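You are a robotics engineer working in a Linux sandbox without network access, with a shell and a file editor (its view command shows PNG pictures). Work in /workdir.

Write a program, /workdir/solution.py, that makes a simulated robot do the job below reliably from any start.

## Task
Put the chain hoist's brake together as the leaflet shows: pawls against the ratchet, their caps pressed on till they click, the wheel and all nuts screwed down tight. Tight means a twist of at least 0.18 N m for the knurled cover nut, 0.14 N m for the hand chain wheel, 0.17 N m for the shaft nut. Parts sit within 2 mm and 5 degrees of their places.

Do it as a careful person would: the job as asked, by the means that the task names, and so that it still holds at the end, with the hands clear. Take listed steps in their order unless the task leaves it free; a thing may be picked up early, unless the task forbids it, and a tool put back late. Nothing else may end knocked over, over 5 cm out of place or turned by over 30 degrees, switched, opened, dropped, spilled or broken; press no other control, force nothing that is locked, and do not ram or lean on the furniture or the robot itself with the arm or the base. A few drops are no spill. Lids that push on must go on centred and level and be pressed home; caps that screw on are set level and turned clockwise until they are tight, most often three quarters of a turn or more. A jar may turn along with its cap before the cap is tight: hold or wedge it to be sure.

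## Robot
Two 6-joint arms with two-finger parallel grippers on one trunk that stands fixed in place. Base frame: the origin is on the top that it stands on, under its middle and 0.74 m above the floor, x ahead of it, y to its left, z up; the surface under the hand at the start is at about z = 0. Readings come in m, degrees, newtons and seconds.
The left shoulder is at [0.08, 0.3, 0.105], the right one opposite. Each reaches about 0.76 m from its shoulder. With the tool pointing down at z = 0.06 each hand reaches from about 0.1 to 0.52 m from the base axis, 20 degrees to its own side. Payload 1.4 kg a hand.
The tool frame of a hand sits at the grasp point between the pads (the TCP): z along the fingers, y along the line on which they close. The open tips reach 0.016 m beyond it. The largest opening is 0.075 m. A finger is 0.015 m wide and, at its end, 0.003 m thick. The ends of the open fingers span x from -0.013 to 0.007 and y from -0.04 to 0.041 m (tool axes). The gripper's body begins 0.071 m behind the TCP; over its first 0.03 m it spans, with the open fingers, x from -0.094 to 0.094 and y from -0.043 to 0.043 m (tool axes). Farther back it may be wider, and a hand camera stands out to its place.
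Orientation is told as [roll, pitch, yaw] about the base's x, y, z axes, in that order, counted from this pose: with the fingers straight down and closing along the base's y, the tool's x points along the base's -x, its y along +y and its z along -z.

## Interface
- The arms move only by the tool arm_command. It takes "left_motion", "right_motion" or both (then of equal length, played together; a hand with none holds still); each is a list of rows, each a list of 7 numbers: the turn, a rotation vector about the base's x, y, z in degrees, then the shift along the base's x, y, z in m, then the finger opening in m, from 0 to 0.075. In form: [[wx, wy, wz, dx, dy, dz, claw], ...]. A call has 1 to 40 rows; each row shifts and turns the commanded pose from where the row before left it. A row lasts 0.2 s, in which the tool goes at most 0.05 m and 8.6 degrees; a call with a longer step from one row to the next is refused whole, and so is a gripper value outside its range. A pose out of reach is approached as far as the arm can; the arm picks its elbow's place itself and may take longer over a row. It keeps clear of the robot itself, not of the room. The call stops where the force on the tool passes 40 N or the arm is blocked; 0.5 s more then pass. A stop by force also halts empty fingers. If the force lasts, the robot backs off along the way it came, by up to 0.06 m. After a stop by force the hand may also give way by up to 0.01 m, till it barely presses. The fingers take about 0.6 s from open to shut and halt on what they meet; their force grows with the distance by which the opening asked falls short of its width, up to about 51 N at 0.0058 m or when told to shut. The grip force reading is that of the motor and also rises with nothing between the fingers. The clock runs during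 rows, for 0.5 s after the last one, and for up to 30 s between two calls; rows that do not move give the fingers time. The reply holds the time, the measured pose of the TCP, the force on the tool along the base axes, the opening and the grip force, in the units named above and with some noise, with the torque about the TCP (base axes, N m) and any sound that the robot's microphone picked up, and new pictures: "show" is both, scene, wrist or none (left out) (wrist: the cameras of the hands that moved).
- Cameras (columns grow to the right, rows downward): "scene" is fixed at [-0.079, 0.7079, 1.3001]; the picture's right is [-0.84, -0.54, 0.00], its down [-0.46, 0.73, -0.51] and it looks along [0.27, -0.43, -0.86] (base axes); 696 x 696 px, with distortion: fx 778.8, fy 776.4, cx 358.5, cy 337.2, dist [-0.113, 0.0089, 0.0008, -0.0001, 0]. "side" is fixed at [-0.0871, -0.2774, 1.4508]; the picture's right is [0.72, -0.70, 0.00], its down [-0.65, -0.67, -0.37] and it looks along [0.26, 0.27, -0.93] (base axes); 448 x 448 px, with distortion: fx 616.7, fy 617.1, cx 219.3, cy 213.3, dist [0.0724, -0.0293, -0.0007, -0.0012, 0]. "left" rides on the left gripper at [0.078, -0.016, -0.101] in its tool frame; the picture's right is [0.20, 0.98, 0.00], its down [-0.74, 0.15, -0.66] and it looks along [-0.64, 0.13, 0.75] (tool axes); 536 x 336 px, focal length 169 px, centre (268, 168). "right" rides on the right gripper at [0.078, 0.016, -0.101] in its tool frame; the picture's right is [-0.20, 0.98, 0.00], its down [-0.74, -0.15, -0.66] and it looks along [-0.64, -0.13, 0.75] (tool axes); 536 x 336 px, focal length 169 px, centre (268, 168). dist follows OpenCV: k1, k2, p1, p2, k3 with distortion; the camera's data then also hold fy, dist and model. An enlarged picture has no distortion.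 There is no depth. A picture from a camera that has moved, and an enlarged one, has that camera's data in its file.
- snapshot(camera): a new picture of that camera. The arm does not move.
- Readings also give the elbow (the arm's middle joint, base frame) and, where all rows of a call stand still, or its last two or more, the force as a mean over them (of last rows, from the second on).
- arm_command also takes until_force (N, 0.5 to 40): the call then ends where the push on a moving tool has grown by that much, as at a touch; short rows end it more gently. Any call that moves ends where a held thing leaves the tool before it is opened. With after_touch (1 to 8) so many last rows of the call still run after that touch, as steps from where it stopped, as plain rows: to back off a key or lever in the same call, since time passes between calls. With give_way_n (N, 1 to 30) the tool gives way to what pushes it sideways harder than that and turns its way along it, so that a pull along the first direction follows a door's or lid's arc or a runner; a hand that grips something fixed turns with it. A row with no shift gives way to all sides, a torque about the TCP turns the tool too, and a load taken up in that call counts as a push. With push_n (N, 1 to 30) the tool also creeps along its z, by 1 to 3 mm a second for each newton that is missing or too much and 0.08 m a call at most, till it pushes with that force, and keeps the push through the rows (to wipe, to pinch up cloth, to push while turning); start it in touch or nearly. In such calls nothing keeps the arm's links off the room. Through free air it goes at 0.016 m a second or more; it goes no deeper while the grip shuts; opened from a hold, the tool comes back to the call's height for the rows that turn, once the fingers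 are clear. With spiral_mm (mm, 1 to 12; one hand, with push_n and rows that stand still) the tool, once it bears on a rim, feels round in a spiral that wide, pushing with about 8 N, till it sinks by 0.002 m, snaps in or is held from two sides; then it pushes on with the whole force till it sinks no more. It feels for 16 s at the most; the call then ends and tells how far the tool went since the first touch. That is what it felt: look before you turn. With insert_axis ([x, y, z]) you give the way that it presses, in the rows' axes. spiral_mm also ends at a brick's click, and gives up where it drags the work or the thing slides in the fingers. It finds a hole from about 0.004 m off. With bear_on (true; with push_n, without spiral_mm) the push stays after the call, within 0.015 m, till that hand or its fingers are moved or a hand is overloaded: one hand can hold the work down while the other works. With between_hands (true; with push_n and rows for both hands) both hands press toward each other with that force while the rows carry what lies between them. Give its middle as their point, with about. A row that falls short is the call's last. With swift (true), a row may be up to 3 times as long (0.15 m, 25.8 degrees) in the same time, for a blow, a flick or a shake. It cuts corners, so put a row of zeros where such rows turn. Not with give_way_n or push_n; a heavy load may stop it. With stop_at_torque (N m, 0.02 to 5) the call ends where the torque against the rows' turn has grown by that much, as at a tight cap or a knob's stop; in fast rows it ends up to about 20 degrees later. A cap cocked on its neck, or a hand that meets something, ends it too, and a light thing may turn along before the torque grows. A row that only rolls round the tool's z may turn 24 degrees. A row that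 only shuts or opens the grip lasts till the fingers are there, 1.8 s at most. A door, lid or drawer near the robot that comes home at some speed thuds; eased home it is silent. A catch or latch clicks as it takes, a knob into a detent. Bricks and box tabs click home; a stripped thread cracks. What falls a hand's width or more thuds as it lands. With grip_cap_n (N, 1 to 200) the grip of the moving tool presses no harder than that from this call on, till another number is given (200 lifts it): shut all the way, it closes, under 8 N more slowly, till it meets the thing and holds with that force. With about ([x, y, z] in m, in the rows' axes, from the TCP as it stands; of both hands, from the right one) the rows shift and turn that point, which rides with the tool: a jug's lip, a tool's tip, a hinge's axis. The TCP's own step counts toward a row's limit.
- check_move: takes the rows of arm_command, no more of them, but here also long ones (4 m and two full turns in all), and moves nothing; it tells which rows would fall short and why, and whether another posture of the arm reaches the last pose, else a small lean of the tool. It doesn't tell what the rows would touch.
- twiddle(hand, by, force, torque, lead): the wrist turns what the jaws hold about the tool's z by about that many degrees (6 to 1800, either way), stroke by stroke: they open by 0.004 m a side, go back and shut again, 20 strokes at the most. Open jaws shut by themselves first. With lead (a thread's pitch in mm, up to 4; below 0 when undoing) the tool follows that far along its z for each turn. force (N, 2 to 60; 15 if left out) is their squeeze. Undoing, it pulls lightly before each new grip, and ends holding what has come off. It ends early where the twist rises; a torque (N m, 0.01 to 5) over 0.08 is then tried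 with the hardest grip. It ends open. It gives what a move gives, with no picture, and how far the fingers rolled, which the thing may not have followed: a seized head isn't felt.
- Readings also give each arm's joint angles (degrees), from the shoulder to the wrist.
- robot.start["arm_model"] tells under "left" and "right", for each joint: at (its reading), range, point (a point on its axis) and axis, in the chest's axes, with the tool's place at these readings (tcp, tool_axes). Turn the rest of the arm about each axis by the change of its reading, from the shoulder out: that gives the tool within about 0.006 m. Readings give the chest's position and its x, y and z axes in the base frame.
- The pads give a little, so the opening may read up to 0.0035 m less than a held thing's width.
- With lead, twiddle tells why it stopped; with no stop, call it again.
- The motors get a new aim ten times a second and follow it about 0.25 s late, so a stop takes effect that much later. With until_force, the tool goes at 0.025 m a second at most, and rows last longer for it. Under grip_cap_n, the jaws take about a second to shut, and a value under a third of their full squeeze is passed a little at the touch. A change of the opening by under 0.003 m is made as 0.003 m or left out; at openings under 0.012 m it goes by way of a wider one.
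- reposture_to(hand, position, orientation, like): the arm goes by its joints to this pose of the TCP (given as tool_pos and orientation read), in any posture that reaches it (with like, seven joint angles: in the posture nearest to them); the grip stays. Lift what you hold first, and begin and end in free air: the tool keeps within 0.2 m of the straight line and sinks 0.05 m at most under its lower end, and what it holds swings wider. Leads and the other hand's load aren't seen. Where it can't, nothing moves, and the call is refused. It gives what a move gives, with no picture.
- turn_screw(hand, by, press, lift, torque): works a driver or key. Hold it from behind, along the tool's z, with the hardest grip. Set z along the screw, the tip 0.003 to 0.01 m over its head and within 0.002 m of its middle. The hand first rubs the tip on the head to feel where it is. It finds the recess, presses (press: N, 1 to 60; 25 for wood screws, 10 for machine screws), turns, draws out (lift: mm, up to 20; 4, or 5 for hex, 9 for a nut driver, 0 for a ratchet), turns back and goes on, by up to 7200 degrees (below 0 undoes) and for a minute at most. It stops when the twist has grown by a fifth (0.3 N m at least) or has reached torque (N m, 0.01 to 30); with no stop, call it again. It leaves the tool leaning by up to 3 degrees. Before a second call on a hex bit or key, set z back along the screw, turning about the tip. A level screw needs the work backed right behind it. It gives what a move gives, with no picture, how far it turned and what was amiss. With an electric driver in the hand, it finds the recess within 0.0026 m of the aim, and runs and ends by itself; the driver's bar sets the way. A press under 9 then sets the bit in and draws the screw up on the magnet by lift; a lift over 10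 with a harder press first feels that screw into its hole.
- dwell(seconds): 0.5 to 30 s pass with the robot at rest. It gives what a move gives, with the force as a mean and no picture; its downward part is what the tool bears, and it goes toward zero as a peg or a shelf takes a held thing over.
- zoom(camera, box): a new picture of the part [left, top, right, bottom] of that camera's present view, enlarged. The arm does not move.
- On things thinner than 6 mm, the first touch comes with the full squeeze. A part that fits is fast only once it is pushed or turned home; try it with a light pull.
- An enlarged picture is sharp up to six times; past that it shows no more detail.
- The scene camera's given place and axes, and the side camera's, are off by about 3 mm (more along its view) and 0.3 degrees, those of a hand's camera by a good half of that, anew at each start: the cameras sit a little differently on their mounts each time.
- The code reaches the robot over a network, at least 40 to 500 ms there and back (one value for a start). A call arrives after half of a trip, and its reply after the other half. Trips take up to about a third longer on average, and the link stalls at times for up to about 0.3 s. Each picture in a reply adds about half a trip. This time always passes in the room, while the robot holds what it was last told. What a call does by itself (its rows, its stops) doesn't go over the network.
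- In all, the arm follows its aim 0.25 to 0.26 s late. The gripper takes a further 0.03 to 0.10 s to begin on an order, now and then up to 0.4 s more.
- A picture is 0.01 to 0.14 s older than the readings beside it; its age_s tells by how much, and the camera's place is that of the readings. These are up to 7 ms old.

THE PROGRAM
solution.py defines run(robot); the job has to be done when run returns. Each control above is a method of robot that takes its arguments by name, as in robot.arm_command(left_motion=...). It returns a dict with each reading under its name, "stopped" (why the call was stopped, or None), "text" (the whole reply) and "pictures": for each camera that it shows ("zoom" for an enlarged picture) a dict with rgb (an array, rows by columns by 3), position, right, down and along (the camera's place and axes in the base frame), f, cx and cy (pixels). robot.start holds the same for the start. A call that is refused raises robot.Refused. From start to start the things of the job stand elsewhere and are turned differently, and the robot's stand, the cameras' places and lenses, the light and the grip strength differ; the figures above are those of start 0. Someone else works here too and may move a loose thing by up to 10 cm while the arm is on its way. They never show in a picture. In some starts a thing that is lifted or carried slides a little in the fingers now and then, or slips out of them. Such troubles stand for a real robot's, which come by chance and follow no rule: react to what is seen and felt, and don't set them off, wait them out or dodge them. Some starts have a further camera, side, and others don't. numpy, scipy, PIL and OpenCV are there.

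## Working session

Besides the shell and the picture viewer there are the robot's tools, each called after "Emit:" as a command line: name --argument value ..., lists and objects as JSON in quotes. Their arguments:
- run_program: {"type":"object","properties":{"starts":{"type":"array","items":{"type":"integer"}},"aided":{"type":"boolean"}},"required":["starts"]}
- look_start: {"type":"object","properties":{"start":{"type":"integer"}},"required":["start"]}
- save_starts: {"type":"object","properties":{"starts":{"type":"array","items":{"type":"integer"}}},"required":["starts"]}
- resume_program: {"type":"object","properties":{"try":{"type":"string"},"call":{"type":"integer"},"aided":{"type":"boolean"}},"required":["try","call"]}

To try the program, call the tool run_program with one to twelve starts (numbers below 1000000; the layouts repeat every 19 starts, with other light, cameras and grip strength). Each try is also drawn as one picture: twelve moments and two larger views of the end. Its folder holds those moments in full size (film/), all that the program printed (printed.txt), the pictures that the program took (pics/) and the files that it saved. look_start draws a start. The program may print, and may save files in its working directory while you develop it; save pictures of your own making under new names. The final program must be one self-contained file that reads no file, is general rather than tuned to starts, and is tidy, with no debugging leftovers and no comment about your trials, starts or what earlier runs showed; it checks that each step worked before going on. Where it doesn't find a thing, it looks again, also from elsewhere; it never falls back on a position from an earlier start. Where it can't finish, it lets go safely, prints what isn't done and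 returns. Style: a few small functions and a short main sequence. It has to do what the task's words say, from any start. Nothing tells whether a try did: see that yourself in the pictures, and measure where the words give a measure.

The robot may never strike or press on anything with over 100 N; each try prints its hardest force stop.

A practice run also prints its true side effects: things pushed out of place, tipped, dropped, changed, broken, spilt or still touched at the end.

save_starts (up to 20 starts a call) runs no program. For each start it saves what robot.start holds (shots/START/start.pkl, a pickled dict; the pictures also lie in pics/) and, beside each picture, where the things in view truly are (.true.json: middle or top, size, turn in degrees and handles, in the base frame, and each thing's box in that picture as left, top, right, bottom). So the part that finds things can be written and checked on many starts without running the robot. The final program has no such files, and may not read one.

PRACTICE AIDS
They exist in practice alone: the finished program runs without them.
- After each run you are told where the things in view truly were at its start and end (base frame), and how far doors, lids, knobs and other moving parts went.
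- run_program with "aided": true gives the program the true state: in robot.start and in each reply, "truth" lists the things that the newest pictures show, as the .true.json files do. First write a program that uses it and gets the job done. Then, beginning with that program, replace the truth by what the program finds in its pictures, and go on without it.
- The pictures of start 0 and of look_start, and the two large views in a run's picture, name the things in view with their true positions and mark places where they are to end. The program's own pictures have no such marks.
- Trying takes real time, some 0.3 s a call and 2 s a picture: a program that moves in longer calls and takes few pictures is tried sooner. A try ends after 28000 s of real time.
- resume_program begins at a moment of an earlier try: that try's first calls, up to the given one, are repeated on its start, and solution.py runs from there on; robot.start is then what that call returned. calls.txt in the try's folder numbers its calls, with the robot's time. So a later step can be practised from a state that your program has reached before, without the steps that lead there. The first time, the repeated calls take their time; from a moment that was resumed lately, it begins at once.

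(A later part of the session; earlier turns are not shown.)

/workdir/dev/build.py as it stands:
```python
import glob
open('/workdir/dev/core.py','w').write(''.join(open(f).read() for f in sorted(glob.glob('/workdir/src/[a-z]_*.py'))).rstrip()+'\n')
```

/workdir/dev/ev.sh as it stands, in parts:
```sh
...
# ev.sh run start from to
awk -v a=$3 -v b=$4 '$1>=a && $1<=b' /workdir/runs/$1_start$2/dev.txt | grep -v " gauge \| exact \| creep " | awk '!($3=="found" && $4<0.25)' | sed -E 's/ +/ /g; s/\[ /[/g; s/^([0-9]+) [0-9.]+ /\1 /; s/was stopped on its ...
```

```bash
cd /workdir; awk '$1>=268 && $1<=440' runs/043_start147/dev.txt | grep -v " gauge \| exact " | sed -E 's/ +/ /g; s/\[ /[/g; s/^([0-9]+) [0-9.]+ /\1 /' | cut -c1-140
```

```text
273 aligned [-0.19 -0.21 0.12 0.11 -0.46 65.42] right w 56.8 None
274 creep [-0.03 0.88 56.38] [0.5, 1.3, -0.8]
275 creep [0.63 0.73 47.12] [-2.9, -0.5, -2.9]
276 creep [-0.1 0.64 39.63] [0.1, -0.1, 0.7]
277 creep [0.76 0.59 29.82] [0.8, 0.5, 0.5]
278 creep [-0.09 -0.2 21.3 ] [1.7, -0.2, 1.6]
279 creep [-0.29 -0.26 12.73] [-0.1, 0.8, 1.0]
280 creep [-0.26 -0.24 9.11] [0.4, 0.4, 1.4]
281 creep [-0.08 -0.22 5.93] [0.0, -0.2, 0.9]
282 creep [-0.84 -0.08 4.29] [-0.7, 0.0, 3.9]
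283 creep [-1.1 -0.05 2.88] [0.3, 0.4, 7.9]
284 creep [-1.05 0.26 2.89] [-1.4, -1.0, 10.7]
285 spiral [-0.71 2.23 1.17 -0.53 0.9 2.53] right w 56.6 None
288 held right 0.63 [-2.78 -7.04 -1.61 0.74 -0.22 0.22] [360.69 -150.81 164.94]
295 aligned [0.2 -0.27 -0.08 0.13 -0.38 65.89] right w 56.6 None
296 creep [-0.51 -0.41 56.75] [2.1, 2.2, 2.0]
297 creep [0.16 -0.34 46.08] [2.0, 2.5, 0.6]
298 creep [0.73 0.05 35.09] [2.8, 2.4, 0.1]
299 creep [-0.02 0.21 26.25] [0.9, 0.3, 1.6]
300 creep [0.52 0.64 16.26] [2.5, 2.2, 0.3]
301 creep [0.36 0.66 13.74] [2.5, 0.2, 0.9]
302 creep [0.27 0.43 12.09] [-2.3, -1.9, 2.0]
303 creep [0.16 -0.17 9.04] [-0.4, -1.4, 1.3]
304 creep [-0.17 -0.35 4.99] [0.2, -1.4, 0.5]
305 creep [-0.64 0.57 2.09] [-1.5, -0.5, 4.8]
306 creep [-0.68 0.64 1.37] [-4.1, -0.4, 11.8]
311 sight right 0.46 [-1.29 -2.46 -1.96 -0.38 0.11 4.25] [368.17 -145.43 98.25]
311 SEAT 0.46 [-1.29 -2.46 -1.92 -0.38 0.11 4.25]
314 sight right 0.65 [-2.21 -4.92 0. -0.59 0.83 3.21] [368.69 -145.98 97.21]
314 SEAT 0.65 [-2.29 -4.88 -1.89 -0.56 0.85 3.21]
315 TROUBLE the ratchet ring does not sit right ratchet ring [([0.362, -0.15, 0.1], -152.0, 6, [0.093, 0.106])]
322 sight right 0.64 [-1.54 -5.42 -15.17 -0.56 0.04 3.43] [368.29 -145.3 97.43]
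322 SEAT 0.64 [-1.62 -5.4 -16.97 -0.56 0.06 3.43]
323 REGRIP ratchet ring right 2.0 tilt 25
335 grip right w 56.1 None
336 held right 0.64 [1.11 -6.02 5.89 -0.94 0.68 -0.52] [368.89 -146.84 96.91]
337 creep [-0.36 1.27 1.69] [-1.3, -0.9, 11.6]
338 creep [-0.28 1.11 1.33] [-2.4, -1.0, 13.4]
343 sight right 0.68 [0.3 -2.57 6.18 -0.48 0.12 2.39] [368.27 -145.53 96.39]
343 SEAT 0.68 [0.15 -2.59 -0.63 -0.46 0.17 2.39]
346 sight right 0.67 [0.13 -2.57 0.09 -0.83 0.72 2.56] [368.8 -145.93 96.56]
346 SEAT 0.67 [0.11 -2.57 -0.54 -0.82 0.73 2.56]
347 TROUBLE the ratchet ring does not sit right ratchet ring [([0.362, -0.15, 0.099], -146.0, 3, [0.094, 0.103])]
354 sight right 0.66 [-0.84 -2.43 44.83 -0.76 0.1 2.52] [368.53 -145.37 96.52]
354 SEAT 0.66 [-0.85 -2.43 44.28 -0.75 0.11 2.52]
355 REGRIP ratchet ring right 2.4 tilt 30
365 grip right w 56.1 None
366 held right 0.63 [-3.03 -0.95 -4.72 -0.52 0.34 -0.82] [368.37 -145.4 95.7 ]
367 creep [-0.45 0.49 0.21] [-2.3, -1.7, 12.6]
368 creep [-0.45 0.49 0.21] [-2.2, -1.0, 12.7]
373 sight right 0.67 [-1.66 -0.53 -4.99 -0.32 0.23 1.49] [368.12 -145.33 95.49]
373 SEAT 0.67 [-1.64 -0.6 -0.52 -0.34 0.2 1.49]
374 DONE ratchet ring [([0.361, -0.15, 0.098], -151.0, 2, [0.094, 0.102])]
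376 FETCH friction disc left 5.5 tilt 35 sweep 0
378 sight left 0.83 [-0.03 0.12 0.34 3.16 -4.21 -0.98] [414.83 219. 20.02]
386 sight left 0.89 [0.09 0.05 -0.02 1.32 0.36 0.45] [415.3 217.16 21.45]
390 grip left w 49.1 None
392 held left 0.81 [-0.41 0.8 0.8 -1.3 1.91 0.95] [418.2 217.79 49.18]
394 held left 0.83 [0.16 0.1 0.67 -0.5 0.48 -0.31] [372.33 -145.29 166.79]
404 aligned [0.03 0.34 0.13 -0.38 -0.04 59.29] left w 49.1 None
405 creep [0.13 0.9 52.31] [-4.6, 6.8, -4.0]
406 creep [0.64 0.11 40.66] [3.8, -5.3, 1.8]
407 creep [0.52 0.4 30.54] [4.7, -5.8, 2.7]
408 creep [1.11 0.45 19.25] [-0.4, -1.4, -0.4]
409 creep [0.86 0.85 8.63] [2.4, -5.1, 2.2]
410 creep [0.2 1.48 6.21] [1.7, -4.7, 2.0]
411 creep [0.37 1.29 5.15] [2.1, -4.0, 1.2]
412 creep [0.58 1.05 4.3 ] [2.2, -2.9, 1.5]
413 spiral [0.61 0.6 -0.2 -1.65 3.22 -0.07] left w 49.1 None
418 sight left 0.4 [-0.84 -1.5 0.34 0.25 0.7 3.42] [367.41 -146.16 103.42]
418 SEAT 0.40 [-0.85 -1.5 0.21 0.25 0.69 3.42]
422 sight right 0.29 [-0.29 0.82 -4.22 0.09 -0.25 1.7 ] [367.74 -145.26 101.7 ]
422 SEAT 0.29 [-0.29 0.82 -4.34 0.08 -0.25 1.7 ]
423 TROUBLE the friction disc does not sit right friction disc [([0.361, -0.154, 0.104], 163.0, 4, [0.099, 0.108]), ([0.36, -0.15, 0.093], -
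430 sight right 0.8 [-4.49 -1.24 2.11 -1.85 4.09 1.81] [368.86 -149.88 101.81]
430 SEAT 0.80 [-4.49 -1.23 1.99 -1.84 4.09 1.81]
431 REGRIP friction disc right 2.5 tilt 25
```

```bash
cd /workdir; ls; wc -l src/*.py; cat dev/final.py; cat dev/driver.py
```

```text
dev
mont.py
pics
runs
shots
solution.py
src
start0
tr.py
  129 src/a_geom.py
  265 src/b_models.py
  262 src/c_vision.py
  201 src/d_arm.py
  310 src/e_plan.py
   87 src/e_seek.py
  179 src/f_bench.py
  115 src/g_survey.py
  314 src/h_skills.py
  142 src/i_main.py
 2004 total
import ast,subprocess
subprocess.run(['python3','/workdir/dev/build.py'])
src=open('/workdir/dev/core.py').read();L=src.split('\n');drop=set()
for n in ast.walk(ast.parse(src)):
    if isinstance(n,ast.Expr) and isinstance(n.value,ast.Call) and getattr(n.value.func,'id','')=='trace': drop|=set(range(n.lineno-1,n.end_lineno))
    if isinstance(n,ast.FunctionDef) and n.name=='trace': drop|=set(range(n.lineno-1,n.end_lineno+2))
out='\n'.join(l for i,l in enumerate(L) if i not in drop)
assert 'trace' not in out
ast.parse(out);open('/workdir/solution.py','w').write(out)
print(len(out.split('\n')),'lines; long:',[(i+1,len(l)) for i,l in enumerate(out.split('\n')) if len(l)>120])
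import sys; sys.path.insert(0,'/workdir/dev')
import dbg, core
def run(robot):
    core.run(dbg.begin(robot))
```

```bash
cd /workdir; cat src/a_geom.py src/b_models.py src/c_vision.py
```

```text
"""Assembles the brake of a chain hoist. Lengths are in mm, angles in degrees, poses are 4x4 matrices.

Every part is known by a small solid model whose edges are fitted to the pictures. The fixed hoist serves as
the gauge against which each arm's readings are corrected.
"""
import itertools
from dataclasses import dataclass, field, replace
from functools import cached_property

import cv2
import numpy as np
from scipy.spatial import ConvexHull
from scipy.spatial.transform import Rotation

inv = np.linalg.inv
norm = np.linalg.norm
random = np.random.default_rng(0)


class Trouble(Exception):
    """A step that did not work."""


class Lost(Trouble):
    """A search that has been through all that can be seen."""


# ---------------------------------------------------------------- poses

def shift(x=0.0, y=0.0, z=0.0):
    pose = np.tile(np.eye(4), np.broadcast(x, y, z).shape + (1, 1))
    pose[..., 0, 3], pose[..., 1, 3], pose[..., 2, 3] = x, y, z
    return pose


def turn(axis, angle):
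    i, j = {"x": (1, 2), "y": (2, 0), "z": (0, 1)}[axis]
    pose = np.tile(np.eye(4), np.shape(angle) + (1, 1))
    pose[..., i, i] = pose[..., j, j] = np.cos(np.radians(angle))
    pose[..., j, i] = np.sin(np.radians(angle))
    pose[..., i, j] = -pose[..., j, i]
    return pose


def twist(step):
    """The pose for a rotation vector followed by a shift."""
    step = np.asarray(step, float)
    pose = shift(*step.T[3:])
    pose[..., :3, :3] = Rotation.from_rotvec(step[..., :3], degrees=True).as_matrix()
    return pose


def untwist(pose):
    return np.concatenate([Rotation.from_matrix(pose[..., :3, :3]).as_rotvec(degrees=True), pose[..., :3, 3]], -1)


def apply(pose, points):
    if pose.ndim == 2:
        return points @ pose[:3, :3].T + pose[:3, 3]
    return points @ pose[..., :3, :3].swapaxes(-1, -2) + pose[..., None, :3, 3]


def difference(start, end):
    """The turn and the shift from one pose to another, in the base's axes."""
    return np.concatenate([untwist(end @ inv(start))[..., :3], end[..., :3, 3] - start[..., :3, 3]], -1)


def moved(pose, step):
    return shift(*(pose[:3, 3] + step[3:])) @ twist([*step[:3], 0, 0, 0]) @ shift(*-pose[:3, 3]) @ pose


def yaw_of(pose):
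    return np.degrees(np.arctan2(pose[1, 0], pose[0, 0]))


def lean_of(pose):
    return np.degrees(np.arccos(np.clip(pose[..., 2, 2], -1, 1)))


def levelled(pose):
    return shift(*pose[:3, 3]) @ turn("z", yaw_of(pose))


def turned_like(pose, other):
    """The pose, turned about its own z to match the other."""
    return pose @ turn("z", yaw_of(inv(pose) @ other))


# ---------------------------------------------------------------- kinematics

DOWN = np.diag([-1.0, 1, -1, 1])
LOWEST = np.array([-140, -88, 24, -88, -88, -118])
HIGHEST = np.array([140, 118, 175, 88, 88, 118])
UPPER_ARM, FOREARM, WRIST, HAND = 264, (245, 60), 74, (-44, 0, -166.3)


def chain(joints):
    """Frames of shoulder, elbow, wrist, hand and tool, counted from the arm's foot."""
    swing, lift, bend, pitch, lean, roll = np.moveaxis(joints, -1, 0)
    shoulder = shift(z=105) @ turn("z", swing) @ shift(20) @ turn("y", lift)
    elbow = shoulder @ shift(z=UPPER_ARM) @ turn("y", bend - 90)
    wrist = elbow @ shift(FOREARM[0], 0, FOREARM[1]) @ turn("y", pitch - 90)
    hand = wrist @ shift(z=-WRIST) @ turn("x", lean) @ turn("z", roll)
    return shoulder, elbow, wrist, hand, hand @ shift(*HAND) @ DOWN


def solve(tool):
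    """Joint angles for tool poses counted from the arm's foot. For a pose that is too far, the arm is straight."""
    hand = tool @ DOWN @ shift(*-np.array(HAND))
    x, y, z = np.moveaxis(hand[..., :3, 3], -1, 0)
    swing = np.arctan2(y, x)
    rest = turn("z", -np.degrees(swing)) @ hand
    tip = np.arctan2(rest[..., 0, 2], rest[..., 2, 2])
    lean = -np.arcsin(rest[..., 1, 2].clip(-1, 1))
    roll = np.arctan2(rest[..., 1, 0], rest[..., 1, 1])
    out, up = np.hypot(x, y) - 20 + WRIST * np.sin(tip), z - 105 + WRIST * np.cos(tip)
    fore = np.hypot(*FOREARM)
    cosine = (out ** 2 + up ** 2 - UPPER_ARM ** 2 - fore ** 2) / (2 * UPPER_ARM * fore)
    knee = np.arccos(cosine.clip(-1, 1))
    lift = np.arctan2(out, up) - np.arctan2(fore * np.sin(knee), UPPER_ARM + fore * np.cos(knee))
    bend = knee + np.arctan2(FOREARM[1], FOREARM[0])
    return np.degrees(np.stack([swing, lift, bend, np.pi + tip - lift - bend, lean, roll], -1))


def leeway(joints):
    """How far the joints are from their limits."""
    return np.minimum(joints - LOWEST, HIGHEST - joints).min(-1)


# ---------------------------------------------------------------- models

def circle(radius, x=0, y=0, corners=40, phase=0):
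    angle = np.radians(phase + np.arange(corners) * 360 / corners)
    return np.c_[x + radius * np.cos(angle), y + radius * np.sin(angle)]


def rectangle(half_x, half_y, x=0, y=0):
    return np.array([(half_x, -half_y), (half_x, half_y), (-half_x, half_y), (-half_x, -half_y)]) + [x, y]


def hull(*outlines):
    points = np.vstack(outlines)
    return points[ConvexHull(points).vertices]


class Prism:
    """An upright solid with an anticlockwise outline. A clockwise outline is the rim of a hole."""

    def __init__(self, corners, bottom, top, rims=("bottom", "top"), tint=None, inset=0.25):
        self.corners, self.bottom, self.top, self.rims, self.tint = np.array(corners, float), bottom, top, rims, tint
        sides = np.roll(self.corners, -1, 0) - self.corners
        lengths = norm(sides, axis=1)
        self.along = sides / lengths[:, None]
        self.normals = self.along[:, ::-1] * [1, -1]
        self.opaque = (self.corners * self.normals).sum(1) @ lengths > 0
        self.sharp = (self.along * np.roll(self.along, 1, 0)).sum(1) < 0.7
        counts = np.maximum(1, np.round(lengths / 2)).astype(int)
        self.side = np.repeat(np.arange(len(counts)), counts)
        fractions = np.concatenate([(np.arange(n) + 0.5) / n for n in counts])
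        self.rim = self.corners[self.side] + sides[self.side] * fractions[:, None]
        self.levels = np.linspace(bottom, top, 2 * max(1, int((top - bottom) / 1.5)) + 1)[1::2]
        walls = ConvexHull(self.corners[::1 if self.sharp.any() or len(counts) < 20 else 2]).equations
        self.planes = np.vstack([np.insert(walls, 2, 0, 1), [0, 0, 1, -top], [0, 0, -1, bottom]])
        self.middle = self.corners.mean(0)
        radii = norm(self.corners - self.middle, axis=1)
        self.radius, self.round = radii.max(), len(radii) >= 12 and np.ptp(radii) < 4
        spots = self.rim[::len(self.rim) // 12 + 1]
        self.face = np.insert(spots + inset * (self.middle - spots), 2, top, 1)

    def edges(self, eye):
        """Points and directions of the edges that face the eye."""
        front = ((eye[:2] - self.corners) * self.normals).sum(1) > 0
        points, along = [np.zeros((0, 3))], [np.zeros((0, 3))]
        for rim, level, open_to_eye in (("top", self.top, eye[2] > self.top),
                                        ("bottom", self.bottom, eye[2] < self.bottom)):
            if rim in self.rims:
                seen = front[self.side] | open_to_eye
                points.append(np.insert(self.rim[seen], 2, level, 1))
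                along.append(np.insert(self.along[self.side][seen], 2, 0, 1))
        if self.opaque and self.top - self.bottom > 1:
            for corner in self.corners[(front != np.roll(front, 1)) | (self.sharp & front)]:
                points.append(np.c_[np.tile(corner, (len(self.levels), 1)), self.levels])
                along.append(np.tile([0.0, 0, 1], (len(self.levels), 1)))
        return np.vstack(points), np.vstack(along)

    def distance(self, points):
        """How far points are from this solid and all that is under it."""
        if self.round:
            beside = norm(points[:, :2] - self.middle, axis=1) - self.radius
        else:
            beside = (points @ self.planes[:-2, :3].T + self.planes[:-2, 3]).max(1)
        above = points[:, 2] - self.top
        return np.hypot(beside.clip(0), above.clip(0)) + np.maximum(beside, above).clip(None, 0)

    def placed(self, pose):
        """This solid after a shift and a turn about the vertical."""
        corners = apply(pose, np.insert(self.corners, 2, 0, 1))[:, :2]
        return Prism(corners, self.bottom + pose[2, 3], self.top + pose[2, 3], self.rims, self.tint)


class Wire:
    """A line of edges that is always in view."""
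    opaque = False

    def __init__(self, corners, counts, tint=None):
        corners, self.tint = np.array(corners, float), tint
        sides = np.diff(corners, axis=0)
        self.points = np.vstack([np.linspace(a, b, 2 * n + 1)[1::2] for a, b, n in zip(corners, corners[1:], counts)])
        self.along = np.repeat(sides / norm(sides, axis=1)[:, None], counts, 0)
        self.face = 0.9 * self.points[::5] + 0.1 * self.points.mean(0)

    def edges(self, eye):
        return self.points, self.along


def finger_outlines(width):
    corners = [(6.3, 18.5, -40), (5.7, 7.57, -12.3), (5.7, 2.8, 14.55), (5.7, -0.1, 14.55), (-6.2, -0.1, 14.25),
               (-31.1, 0.4, -15)]
    return [Wire([(x, s * (width / 2 + y), z) for x, y, z in corners], [14, 20, 8, 8, 20]) for s in (1, -1)]


def rod(radius, bottom, top, x=0, y=0, **options):
    return Prism(circle(radius, x, y), bottom, top, **options)


def bore(radius, bottom, top, x=0):
    return Prism(circle(radius, x)[::-1], bottom, top)


def ring(radius, height, hole, tint):
    return [rod(radius, 0, height, tint=tint, inset=(1 - hole / radius) / 2), bore(hole, 0, height)]


# Tints are the logarithms of red over green and of blue over green, less those of the table. Sun or shade add to them.
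STEEL, PAPER, BLUE, RED = (-.11, .25), (-.1, .2), (-.4, .62), (.95, .15)
ORANGE, BRASS, BROWN = (.6, -.4), (.25, -.78), (.34, .02)
LIGHTS = np.array([(0, 0), (-.1, .23)], np.float32)
PLATE = 85
STUD, POST = 47, 70


def hoist_model():
    model = [Prism(hull(circle(64, corners=48), circle(16, 0, POST, 24), circle(16, 0, -POST, 24)), -5, 0, tint=ORANGE),
             rod(7, 0, 30, rims=["bottom"]), rod(6.5, 30, 59, rims=["top"]), rod(5, 59, 71.5)]
    for s in (1, -1):
        model += [rod(7, 0, 76, y=s * POST), rod(4, 76, 86.6, y=s * POST), rod(2.5, 0, 13.3, s * 44.56, s * 24.97),
                  rod(7, 0, 8, s * STUD), rod(4, 8, 16.7, s * STUD), rod(3, 16.7, 23, s * STUD)]
    return [solid.placed(shift(z=PLATE)) for solid in model]


def pawl_model():
    angle = np.radians(np.linspace(55.5, 317, 30))
    return [Prism([*8.8 * np.c_[np.cos(angle), np.sin(angle)], (20.4, 6.9), (23, 25.4)], 0, 8, tint=BLUE), bore(4.3, 0, 8)]


def ratchet_model():
    teeth = np.stack([circle(29.4, corners=24), circle(26.5, corners=24, phase=0.5)], 1).reshape(-1, 2)
    return [Prism(teeth, 0, 6, tint=STEEL), bore(16, 0, 6)]


def hexagon(flats, bottom, top):
    return Prism(circle(flats / np.sqrt(3), corners=6, phase=30), bottom, top, tint=STEEL)


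@dataclass(eq=False)
class Kind:
    """What a part looks like and how it is held: by faces so far apart, about a level, with the tips so high,
    from these sides and so far off its middle. After a fall it may be tipped by one of the falls."""
    name: str
    model: list
    width: float
    level: float
    tips: float
    yaws: np.ndarray = field(default_factory=lambda: np.arange(0, 360, 10))
    period: float = 0
    offsets: np.ndarray = 0
    falls: tuple = ()

    @property
    def height(self):
        return max(solid.top for solid in self.model)

    @property
    def radius(self):
        return max(norm(solid.corners, axis=1).max() for solid in self.model)

    @property
    def hole(self):
        return max(solid.radius for solid in self.model if not solid.opaque)

    @property
    def round(self):
        return len(self.yaws) > 6

    @property
    def room(self):
        return [solid for solid in self.model if solid.opaque]

    @property
    def footprint(self):
        return np.vstack([np.insert(solid.rim[::4], 2, 0, 1) for solid in self.model])

    @property
    def body(self):
        """Points inside it, and their tint."""
        solid = next(solid for solid in self.model if solid.tint)
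        return solid.face - [0, 0, min(4, (solid.top - solid.bottom) / 2)], solid.tint

    @property
    def turns(self):
        return np.arange(0, self.period or 1, 12 if self.radius > 60 else 90)

    @property
    def stances(self):
        """The ways in which it may lie on a place."""
        flat = range(0, self.period, 45) if self.period else [0] if self.round else [0, 30]
        poses = np.array([turn("z", yaw) @ fall @ shift(z=-self.height / 2) for fall in (shift(), *self.falls)
                          for yaw in (range(0, 360, 45 if self.period else 30) if abs(fall[2, 2]) < 0.5 else flat)])
        return shift(z=-self.lowest(poses)) @ poses

    def bounds(self, pose):
        return apply(pose, np.vstack([self.footprint, self.footprint + [0, 0, self.height]]))

    def lowest(self, pose):
        return self.bounds(pose)[..., 2].min(-1)

    def place(self, pose):
        """The place under its middle on which it lies."""
        return shift(*apply(pose, np.array([0, 0, self.height / 2]))[:2], self.lowest(pose))


@dataclass(eq=False)
class Fixture:
    """What a thing that stays in its place looks like, the room that it takes up, and how it may be turned."""
    name: str
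    model: list
    room: list
    radius: float
    turns: np.ndarray


FLATS = np.arange(30, 360, 60)
SIDE, BACK = turn("y", 90), turn("y", 180)
MECHANISM = hoist_model()
HUB = Kind("brake hub", [rod(26, 0, 6, tint=STEEL), rod(11, 6, 16.2), bore(7.2, 0, 17.8)], 22, 12, 7.5)
DISC = Kind("friction disc", ring(26, 3, 11.4, BROWN), 52, 1.5, -1.5)
BUSH = Kind("bronze bush", ring(14.9, 6, 11.25, BRASS), 29.8, 3.5, 0.5)
RATCHET = Kind("ratchet ring", ratchet_model(), 58.5, 3.5, 0.5, falls=[BACK])
PAWL = Kind("pawl", pawl_model(), 17.6, 5, 1, np.array([43, 30, 17, 223, 210, 197]), 360,
            falls=[BACK, *SIDE @ turn("z", [47, -123])])
CAP = Kind("pawl cap", [rod(7.45, 0, 10.5, rims=["bottom"], tint=RED), rod(6.2, 11.9, 12, rims=["top"]),
                        bore(3.1, 0, 7)], 14.9, 8, 3, falls=[SIDE, BACK])
WHEEL = Kind("hand chain wheel", [hexagon(30.35, 24.85, 39), bore(7, 25, 39), Prism(circle(54.12, corners=12), 10.4, 13.4),
                                  Prism(circle(54.12, corners=12), 21.85, 24.85, tint=STEEL)], 30, 34, 29, FLATS + 60)
WASHER = Kind("check washer", ring(13, 4, 5.2, STEEL), 26, 2.2, 0)
SHAFT_NUT = Kind("shaft nut", [hexagon(24, 0, 11), bore(5.25, 0, 11)], 24, 6.5, 1.5, FLATS, falls=[SIDE])
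GUARD = Kind("wheel guard", [Prism(rectangle(87.8, 26.85), 14.3, 17, tint=ORANGE), bore(4.8, 14.3, 17, POST),
                             bore(4.8, 14.3, 17, -POST), Prism(rectangle(60, 26.85), 0, 14.3, ["bottom"])],
             54, 11, 4, np.tile([0, 180], 3), 180, np.repeat([0, -45, 45], 2))
COVER_NUT = Kind("knurled cover nut", [rod(13.5, 3, 13, tint=BRASS), rod(8.9, 0, 3, rims=["bottom"]), bore(4.25, 0, 13)],
                 27, 8.5, 3, falls=[SIDE, BACK])
ON_REST = [(HUB, shift(-85, -45, 21)), (BUSH, shift(-5, -45, 21)), (WASHER, shift(70, -45, 21)),
           (DISC, shift(-88, 45, 21)), (DISC, shift(-2, 45, 21)), (RATCHET, shift(87, 45, 21))]
ON_TABLE = [GUARD, WHEEL, PAWL, PAWL, CAP, CAP, COVER_NUT, COVER_NUT, SHAFT_NUT]

STAND = [Prism(rectangle(75, 100), 0, 23), rod(64, 23, 80, rims=[]), rod(28, 59, 68, 119), bore(17, 59, 68, 119)]
RAILS = [Prism(rectangle(125, 85), 0, 12), Prism(rectangle(115, 11, y=45), 12, 21),
         Prism(rectangle(115, 6, y=-45), 12, 21)]
HOOK, WALL = Prism(rectangle(45, 10, 60), 0, 70), Prism(rectangle(10, 1000, 530), 0, 900)
HOIST = Fixture("hoist", MECHANISM + STAND, [*MECHANISM, *STAND[:3], HOOK, WALL], 130, np.arange(-80, 81, 10))
REST = Fixture("parts rest", RAILS + [solid.placed(pose) for kind, pose in ON_REST for solid in kind.model], RAILS, 150,
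               np.arange(0, 360, 8))
LEAFLET = Fixture("leaflet", [Wire([(0, -210, 3), (0, 210, 3), (150, 210, 260), (150, -210, 260), (0, -210, 3)],
                                   [30, 22, 30, 22], PAPER)],
                  [Prism(rectangle(100 - 12.5 * k, 210, 100 + 12.5 * k), 43 * k, 43 * k + 43) for k in range(6)], 260,
                  np.arange(-72, 73, 6))


@dataclass(eq=False)
class Part:
    """A part or a fixture, and where it was last seen. One that has gone astray may lean, and on anything."""
    kind: Kind
    pose: np.ndarray
    fitted: bool = False
    astray: bool = False

    def solids(self):
        if lean_of(self.pose) > 5:
            points = self.kind.bounds(self.pose)
            return [Prism(hull(points[:, :2]), points[:, 2].min(), points[:, 2].max())]
        return [solid.placed(self.pose) for solid in self.kind.room]

    def screens(self, margin):
        return [solid.planes - [0, 0, 0, margin] for solid in self.solids()]
# ---------------------------------------------------------------- fitting models to pictures

COARSE, FINE = (1.5, 1, 0.6, 0.4, 0.25), (0.65, 0.4, 0.25)


class View:
    """A picture, the pose of its camera, the solids that may stand in its way, and the tint it gives the table."""

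    def __init__(self, picture, pose=None, screens=(), table=None):
        self.lens = np.array([[picture["f"], 0, picture["cx"]],
                              [0, picture.get("fy", picture["f"]), picture["cy"]], [0, 0, 1]])
        self.distortion = np.array(picture.get("dist", np.zeros(5)))
        self.rgb = cv2.undistort(picture["rgb"], self.lens, self.distortion) if "dist" in picture else picture["rgb"]
        self.pose = camera_pose(picture) if pose is None else pose
        self.screens = list(screens)
        self.image = cv2.GaussianBlur(self.rgb.astype(np.float32), (0, 0), 0.7)
        self.size = np.array(self.rgb.shape[1::-1])
        self.fields = {}
        if table is not None:
            self.table = table

    def pixels(self, points):
        seen = apply(inv(self.pose), points)
        return seen[..., :2] / seen[..., 2:].clip(1) * self.lens.diagonal()[:2] + self.lens[:2, 2] - 0.5

    def shows(self, pixels):
        return ((pixels > 2) & (pixels < self.size - 3)).all(-1)

    def scale(self, pose):
        """Pixels per mm at a pose."""
        return self.lens[0, 0] / max((inv(self.pose) @ pose)[2, 3], 30)

    @cached_property
    def table(self):
        points = grid(10, (100, 520), (-500, 500))[:, :3, 3]
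        pixels = self.pixels(points[unscreened(points, self)])
        colours = lookup(self.image, pixels[self.shows(pixels)])
        return np.median(tint_of(colours[colours.sum(1) >= np.median(colours.sum(1))]), 0)

    def resemblance(self, tint):
        """How much each pixel has a tint, under each of the lights."""
        if tint not in self.fields:
            off = norm(tint_of(self.image)[:, :, None] - (self.table + tint + LIGHTS).astype(np.float32), axis=3)
            self.fields[tint] = np.exp(-0.5 * (off / (0.11 + 0.17 * norm(tint))) ** 2)
        return self.fields[tint]

    def edge_field(self, blur):
        """Edge strength times the doubled direction of the gradient."""
        blur = round(max(blur, 0.5), 1)
        if blur not in self.fields:
            image = np.log(self.image + 25)
            gx, gy = (cv2.Sobel(image, cv2.CV_32F, i, 1 - i, scale=1 / 8) for i in (1, 0))
            xx, yy, xy = (gx * gx).sum(2), (gy * gy).sum(2), (gx * gy).sum(2)
            doubled = np.dstack([xx - yy, 2 * xy]) / (xx + yy + 0.05 ** 2)[..., None]
            self.fields[blur] = cv2.GaussianBlur(doubled, (0, 0), blur)
        return self.fields[blur]


def camera_pose(picture):
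    pose = shift(*1000 * np.array(picture["position"]))
    axes = np.column_stack([picture["right"], picture["down"], picture["along"]])
    pose[:3, :3] = Rotation.from_matrix(axes).as_matrix()
    return pose


def enlarge(robot, camera, whole, point, radius):
    """Zooms in on a point, given the camera's whole view."""
    focus, centre = whole.lens.diagonal()[:2], whole.lens[:2, 2]
    offset = (whole.pixels(point) - centre) / focus
    offset *= 1 + whole.distortion[0] * (offset @ offset) + whole.distortion[1] * (offset @ offset) ** 2
    half = whole.size / 2 * np.clip(2 * radius * whole.scale(shift(*point)) / whole.size[1], 1 / 6, 1)
    middle = np.clip(offset * focus + centre, half, whole.size - half)
    box = [int(round(side)) for side in (*middle - half, *middle + half)]
    return View(robot.zoom(camera=camera, box=box)["pictures"]["zoom"], whole.pose, whole.screens, whole.table)


def grid(step, xs, ys=(-660, 660)):
    return shift(*(axis.ravel() for axis in np.meshgrid(np.arange(*xs, step), np.arange(*ys, step))))


def tint_of(colours):
    logs = np.log(colours + 8)
    return logs[..., ::2] - logs[..., 1:2]


def lookup(image, pixels):
    columns, rows = np.moveaxis(np.round(pixels).astype(int), -1, 0)
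    return image[rows.clip(0, image.shape[0] - 1), columns.clip(0, image.shape[1] - 1)]


def sample(image, pixels):
    return cv2.remap(image, pixels.astype(np.float32), None, cv2.INTER_LINEAR)


def hidden(points, eye, planes):
    """Which points a convex solid, given by its planes, hides from the eye."""
    near, far = points @ planes[:, :3].T + planes[:, 3], planes[:, :3] @ eye + planes[:, 3]
    crossing = near / np.where(near == far, 1e-9, near - far)
    enter = np.where(near > 0, np.where(far > 0, np.inf, crossing), 0).max(1)
    leave = np.where((near <= 0) & (far > 0), crossing, 1).min(1)
    return enter < leave


def unscreened(points, view):
    seen = np.ones(len(points), bool)
    for planes in view.screens:
        seen &= ~hidden(points, view.pose[:3, 3], planes)
    return seen


def outline(model, pose, view):
    """Points on the edges of a model that the view can see, and their directions, in the model's frame."""
    eye = apply(inv(pose), view.pose[:3, 3])
    edges = [solid.edges(eye) for solid in model]
    points, along = (np.vstack(column) for column in zip(*edges))
    owner = np.repeat(np.arange(len(model)), [len(e[0]) for e in edges])
    seen = unscreened(apply(pose, points), view)
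    for i, solid in enumerate(model):
        if solid.opaque:
            seen &= (owner == i) | ~hidden(points, eye, solid.planes + [0, 0, 0, 0.3])
    return points[seen], along[seen]


def projected(view, poses, points, along):
    """Pixels of edge points, the edges' directions there, and pixels per mm along them."""
    pixels = view.pixels(apply(poses, points))
    direction = (view.pixels(apply(poses, points + 0.1 * along)) - pixels) * 10
    length = norm(direction, axis=-1, keepdims=True) + 1e-9
    return pixels, direction / length, length[..., 0]


def edges_across(view, pixels, direction, reach):
    """Offsets and weights of the strongest picture edges on a line across each model edge."""
    step = max(0.5, reach / 24)
    offsets = np.arange(-int(reach / step) - 2, int(reach / step) + 3) * step
    line = pixels[:, None] + (direction[:, ::-1] * [1, -1])[:, None] * offsets[:, None]
    profile = sum(sample(view.image, line + k * direction[:, None]) for k in (-1.5, 0, 1.5)) / 3
    slope = np.gradient(profile, offsets, axis=1)
    steep, contrast = norm(slope, axis=2), norm(slope / (profile + 25), axis=2)[:, 1:-1]
    left, middle, right = steep[:, :-2], steep[:, 1:-1], steep[:, 2:]
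    at = offsets[1:-1] + step * np.clip(0.5 * (left - right) / np.minimum(left - 2 * middle + right, -1e-9), -.5, .5)
    weight = ((middle >= left) & (middle > right)) * contrast ** 2 / (contrast ** 2 + 0.04 ** 2)
    weight *= np.sqrt(contrast / contrast.max(1, keepdims=True).clip(1e-6))
    best = np.argsort(-weight, 1)[:, :4]
    return np.take_along_axis(at, best, 1), np.take_along_axis(weight, best, 1)


def edge_equations(model, pose, view, tolerance):
    points, along = outline(model, pose, view)
    pixels, direction, length = projected(view, pose, points, along)
    inside = view.shows(pixels)
    if inside.sum() < 5:
        return None
    points, pixels, direction = points[inside], pixels[inside], direction[inside]
    to_camera = inv(view.pose) @ pose
    seen = apply(to_camera, points)
    zoom = view.lens[0, 0] / seen[:, 2]
    spread = max(0.6, tolerance * np.median(zoom))
    at, weight = edges_across(view, pixels, direction, 3 * spread + 1)
    normal = direction[:, ::-1] * [1, -1]
    pull = np.c_[normal, -(normal * seen[:, :2]).sum(1) / seen[:, 2]] * zoom[:, None] @ to_camera[:3, :3] / spread
    return np.c_[np.radians(np.cross(points, pull)), pull], at / spread, weight, np.minimum(1, length[inside] / zoom)


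@dataclass
class Fit:
    pose: np.ndarray
    score: float = 0.0
    certainty: np.ndarray = None

    def __lt__(self, other):
        return self.score < other.score


def fit(model, view, guess, spread, tolerances=COARSE, start=None):
    """Pulls a model's edges onto the picture's edges. The spread is that of the guess, in the model's frame."""
    found = Fit(guess if start is None else start)
    prior = np.diag(1 / np.square(spread))
    for tolerance in tolerances:
        equations = edge_equations(model, found.pose, view, tolerance)
        if not equations:
            return Fit(found.pose)
        slopes, at, weight, length = equations
        back, step = prior @ untwist(inv(guess) @ found.pose), np.zeros(6)
        for _ in range(10):
            match = weight * np.exp(-0.5 * (at - (slopes @ step)[:, None]) ** 2)
            total = match.sum(1)
            trust = length * total / (total + 0.3) / 4
            certainty = slopes.T @ (slopes * trust[:, None])
            step = np.linalg.solve(prior + certainty, slopes.T @ (trust * (match * at).sum(1) / (total + 1e-9)) - back)
        found = Fit(found.pose @ twist(step), match.max(1) @ length / (length.sum() + 3), certainty)
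    return found


def likeness(model, view, poses, blur):
    """A quick score of how well the model's outline lies on edges, for many similar poses."""
    points, along = outline(model, poses[0], view)
    if len(points) < 5:
        return np.zeros(len(poses))
    every = max(1, len(points) // 150)
    pixels, direction, _ = projected(view, poses, points[::every], along[::every])
    edge, (dx, dy) = sample(view.edge_field(blur), pixels), np.moveaxis(direction, -1, 0)
    return -(edge[..., 0] * (dx * dx - dy * dy) + edge[..., 1] * 2 * dx * dy).mean(1)


def search(model, view, guess, spread, pivot=None, count=1500):
    """The few most promising poses around a guess. They are spread about the pivot, or the guess itself."""
    pivot = guess if pivot is None else pivot
    steps = random.normal(size=(count, 6)) * spread
    steps[0] = 0
    blur = np.clip(0.25 * max(spread[3:]) * view.scale(guess), 1.5, 12)
    for narrowing in (0.3, 0.12, 0.05):
        poses = pivot @ twist(steps) @ inv(pivot) @ guess
        best = np.argsort(-likeness(model, view, poses, blur))[:30]
        steps = np.repeat(steps[best], count // 30, 0)
        steps += random.normal(size=steps.shape) * spread * narrowing
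        blur = max(1.2, 0.55 * blur)
    return poses[best[:12:3]]


def best_fit(model, view, guess, spread, pivot=None):
    spread = np.asarray(spread, float)
    loose = spread if pivot is None else [5, 5, 5, 30, 30, 30]
    starts = search(model, view, guess, spread, pivot)
    trials = [(COARSE, guess), (COARSE, starts[0]), *((FINE, start) for start in starts)]
    return max(fit(model, view, guess, loose, *trial) for trial in trials)


def turned_fit(model, view, pose, spread):
    """The fit of a model that stands in a pose, but at the other turn that looks best."""
    others = pose @ turn("z", np.arange(30, 331, 10))
    return fit(model, view, max(others, key=lambda other: likeness(model, view, other[None], 1.5)[0]), spread)


def part_fit(kind, view, guess, spread):
    """The best fit of a part near a guess. It counts less where the picture lacks the part's tint."""
    found, (points, tint) = best_fit(kind.model, view, guess, spread), kind.body
    points = apply(found.pose, points)
    pixels = view.pixels(points)
    match = lookup(view.resemblance(tint), pixels[view.shows(pixels) & unscreened(points, view)]).max(1)
    found.score *= min(1, 0.45 + 2.75 * (match.sum() + 0.1) / (len(match) + 0.5))
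    return found


def fallen_fit(kind, view, place, doubt, solids):
    """The best fit of a part that may lie about a place in any way: most likely flat, but else leaning."""
    fits = []
    for stance, (lean, rise, odds) in itertools.product(kind.stances, ((1, 2, 1), (12, 2 + doubt / 2, 0.9))):
        spread = np.sqrt(np.square([[lean, lean, 20], [doubt, doubt, rise]]) @ np.square(stance[:3, :3])).ravel()
        fits.append(part_fit(kind, view, place @ stance, spread))
        fits[-1].score *= odds * plausibility(kind, view, fits[-1].pose, solids)
    return max(fits)


def plausibility(kind, view, pose, solids):
    """A factor that is low for a pose in which a part would be out of sight, afloat, or inside something."""
    bounds, body = kind.bounds(pose), apply(pose, kind.body[0])
    afloat = min(bounds[:, 2].min(), clearance(bounds[None], 0, solids)[0])
    sunk = -np.median(np.minimum(body[:, 2], clearance(body[:, None], 0, solids)))
    return min(1, 0.4 + unscreened(body, view).mean()) * np.exp(-(max(0, afloat - 3, sunk - 1) / 7) ** 2)
```

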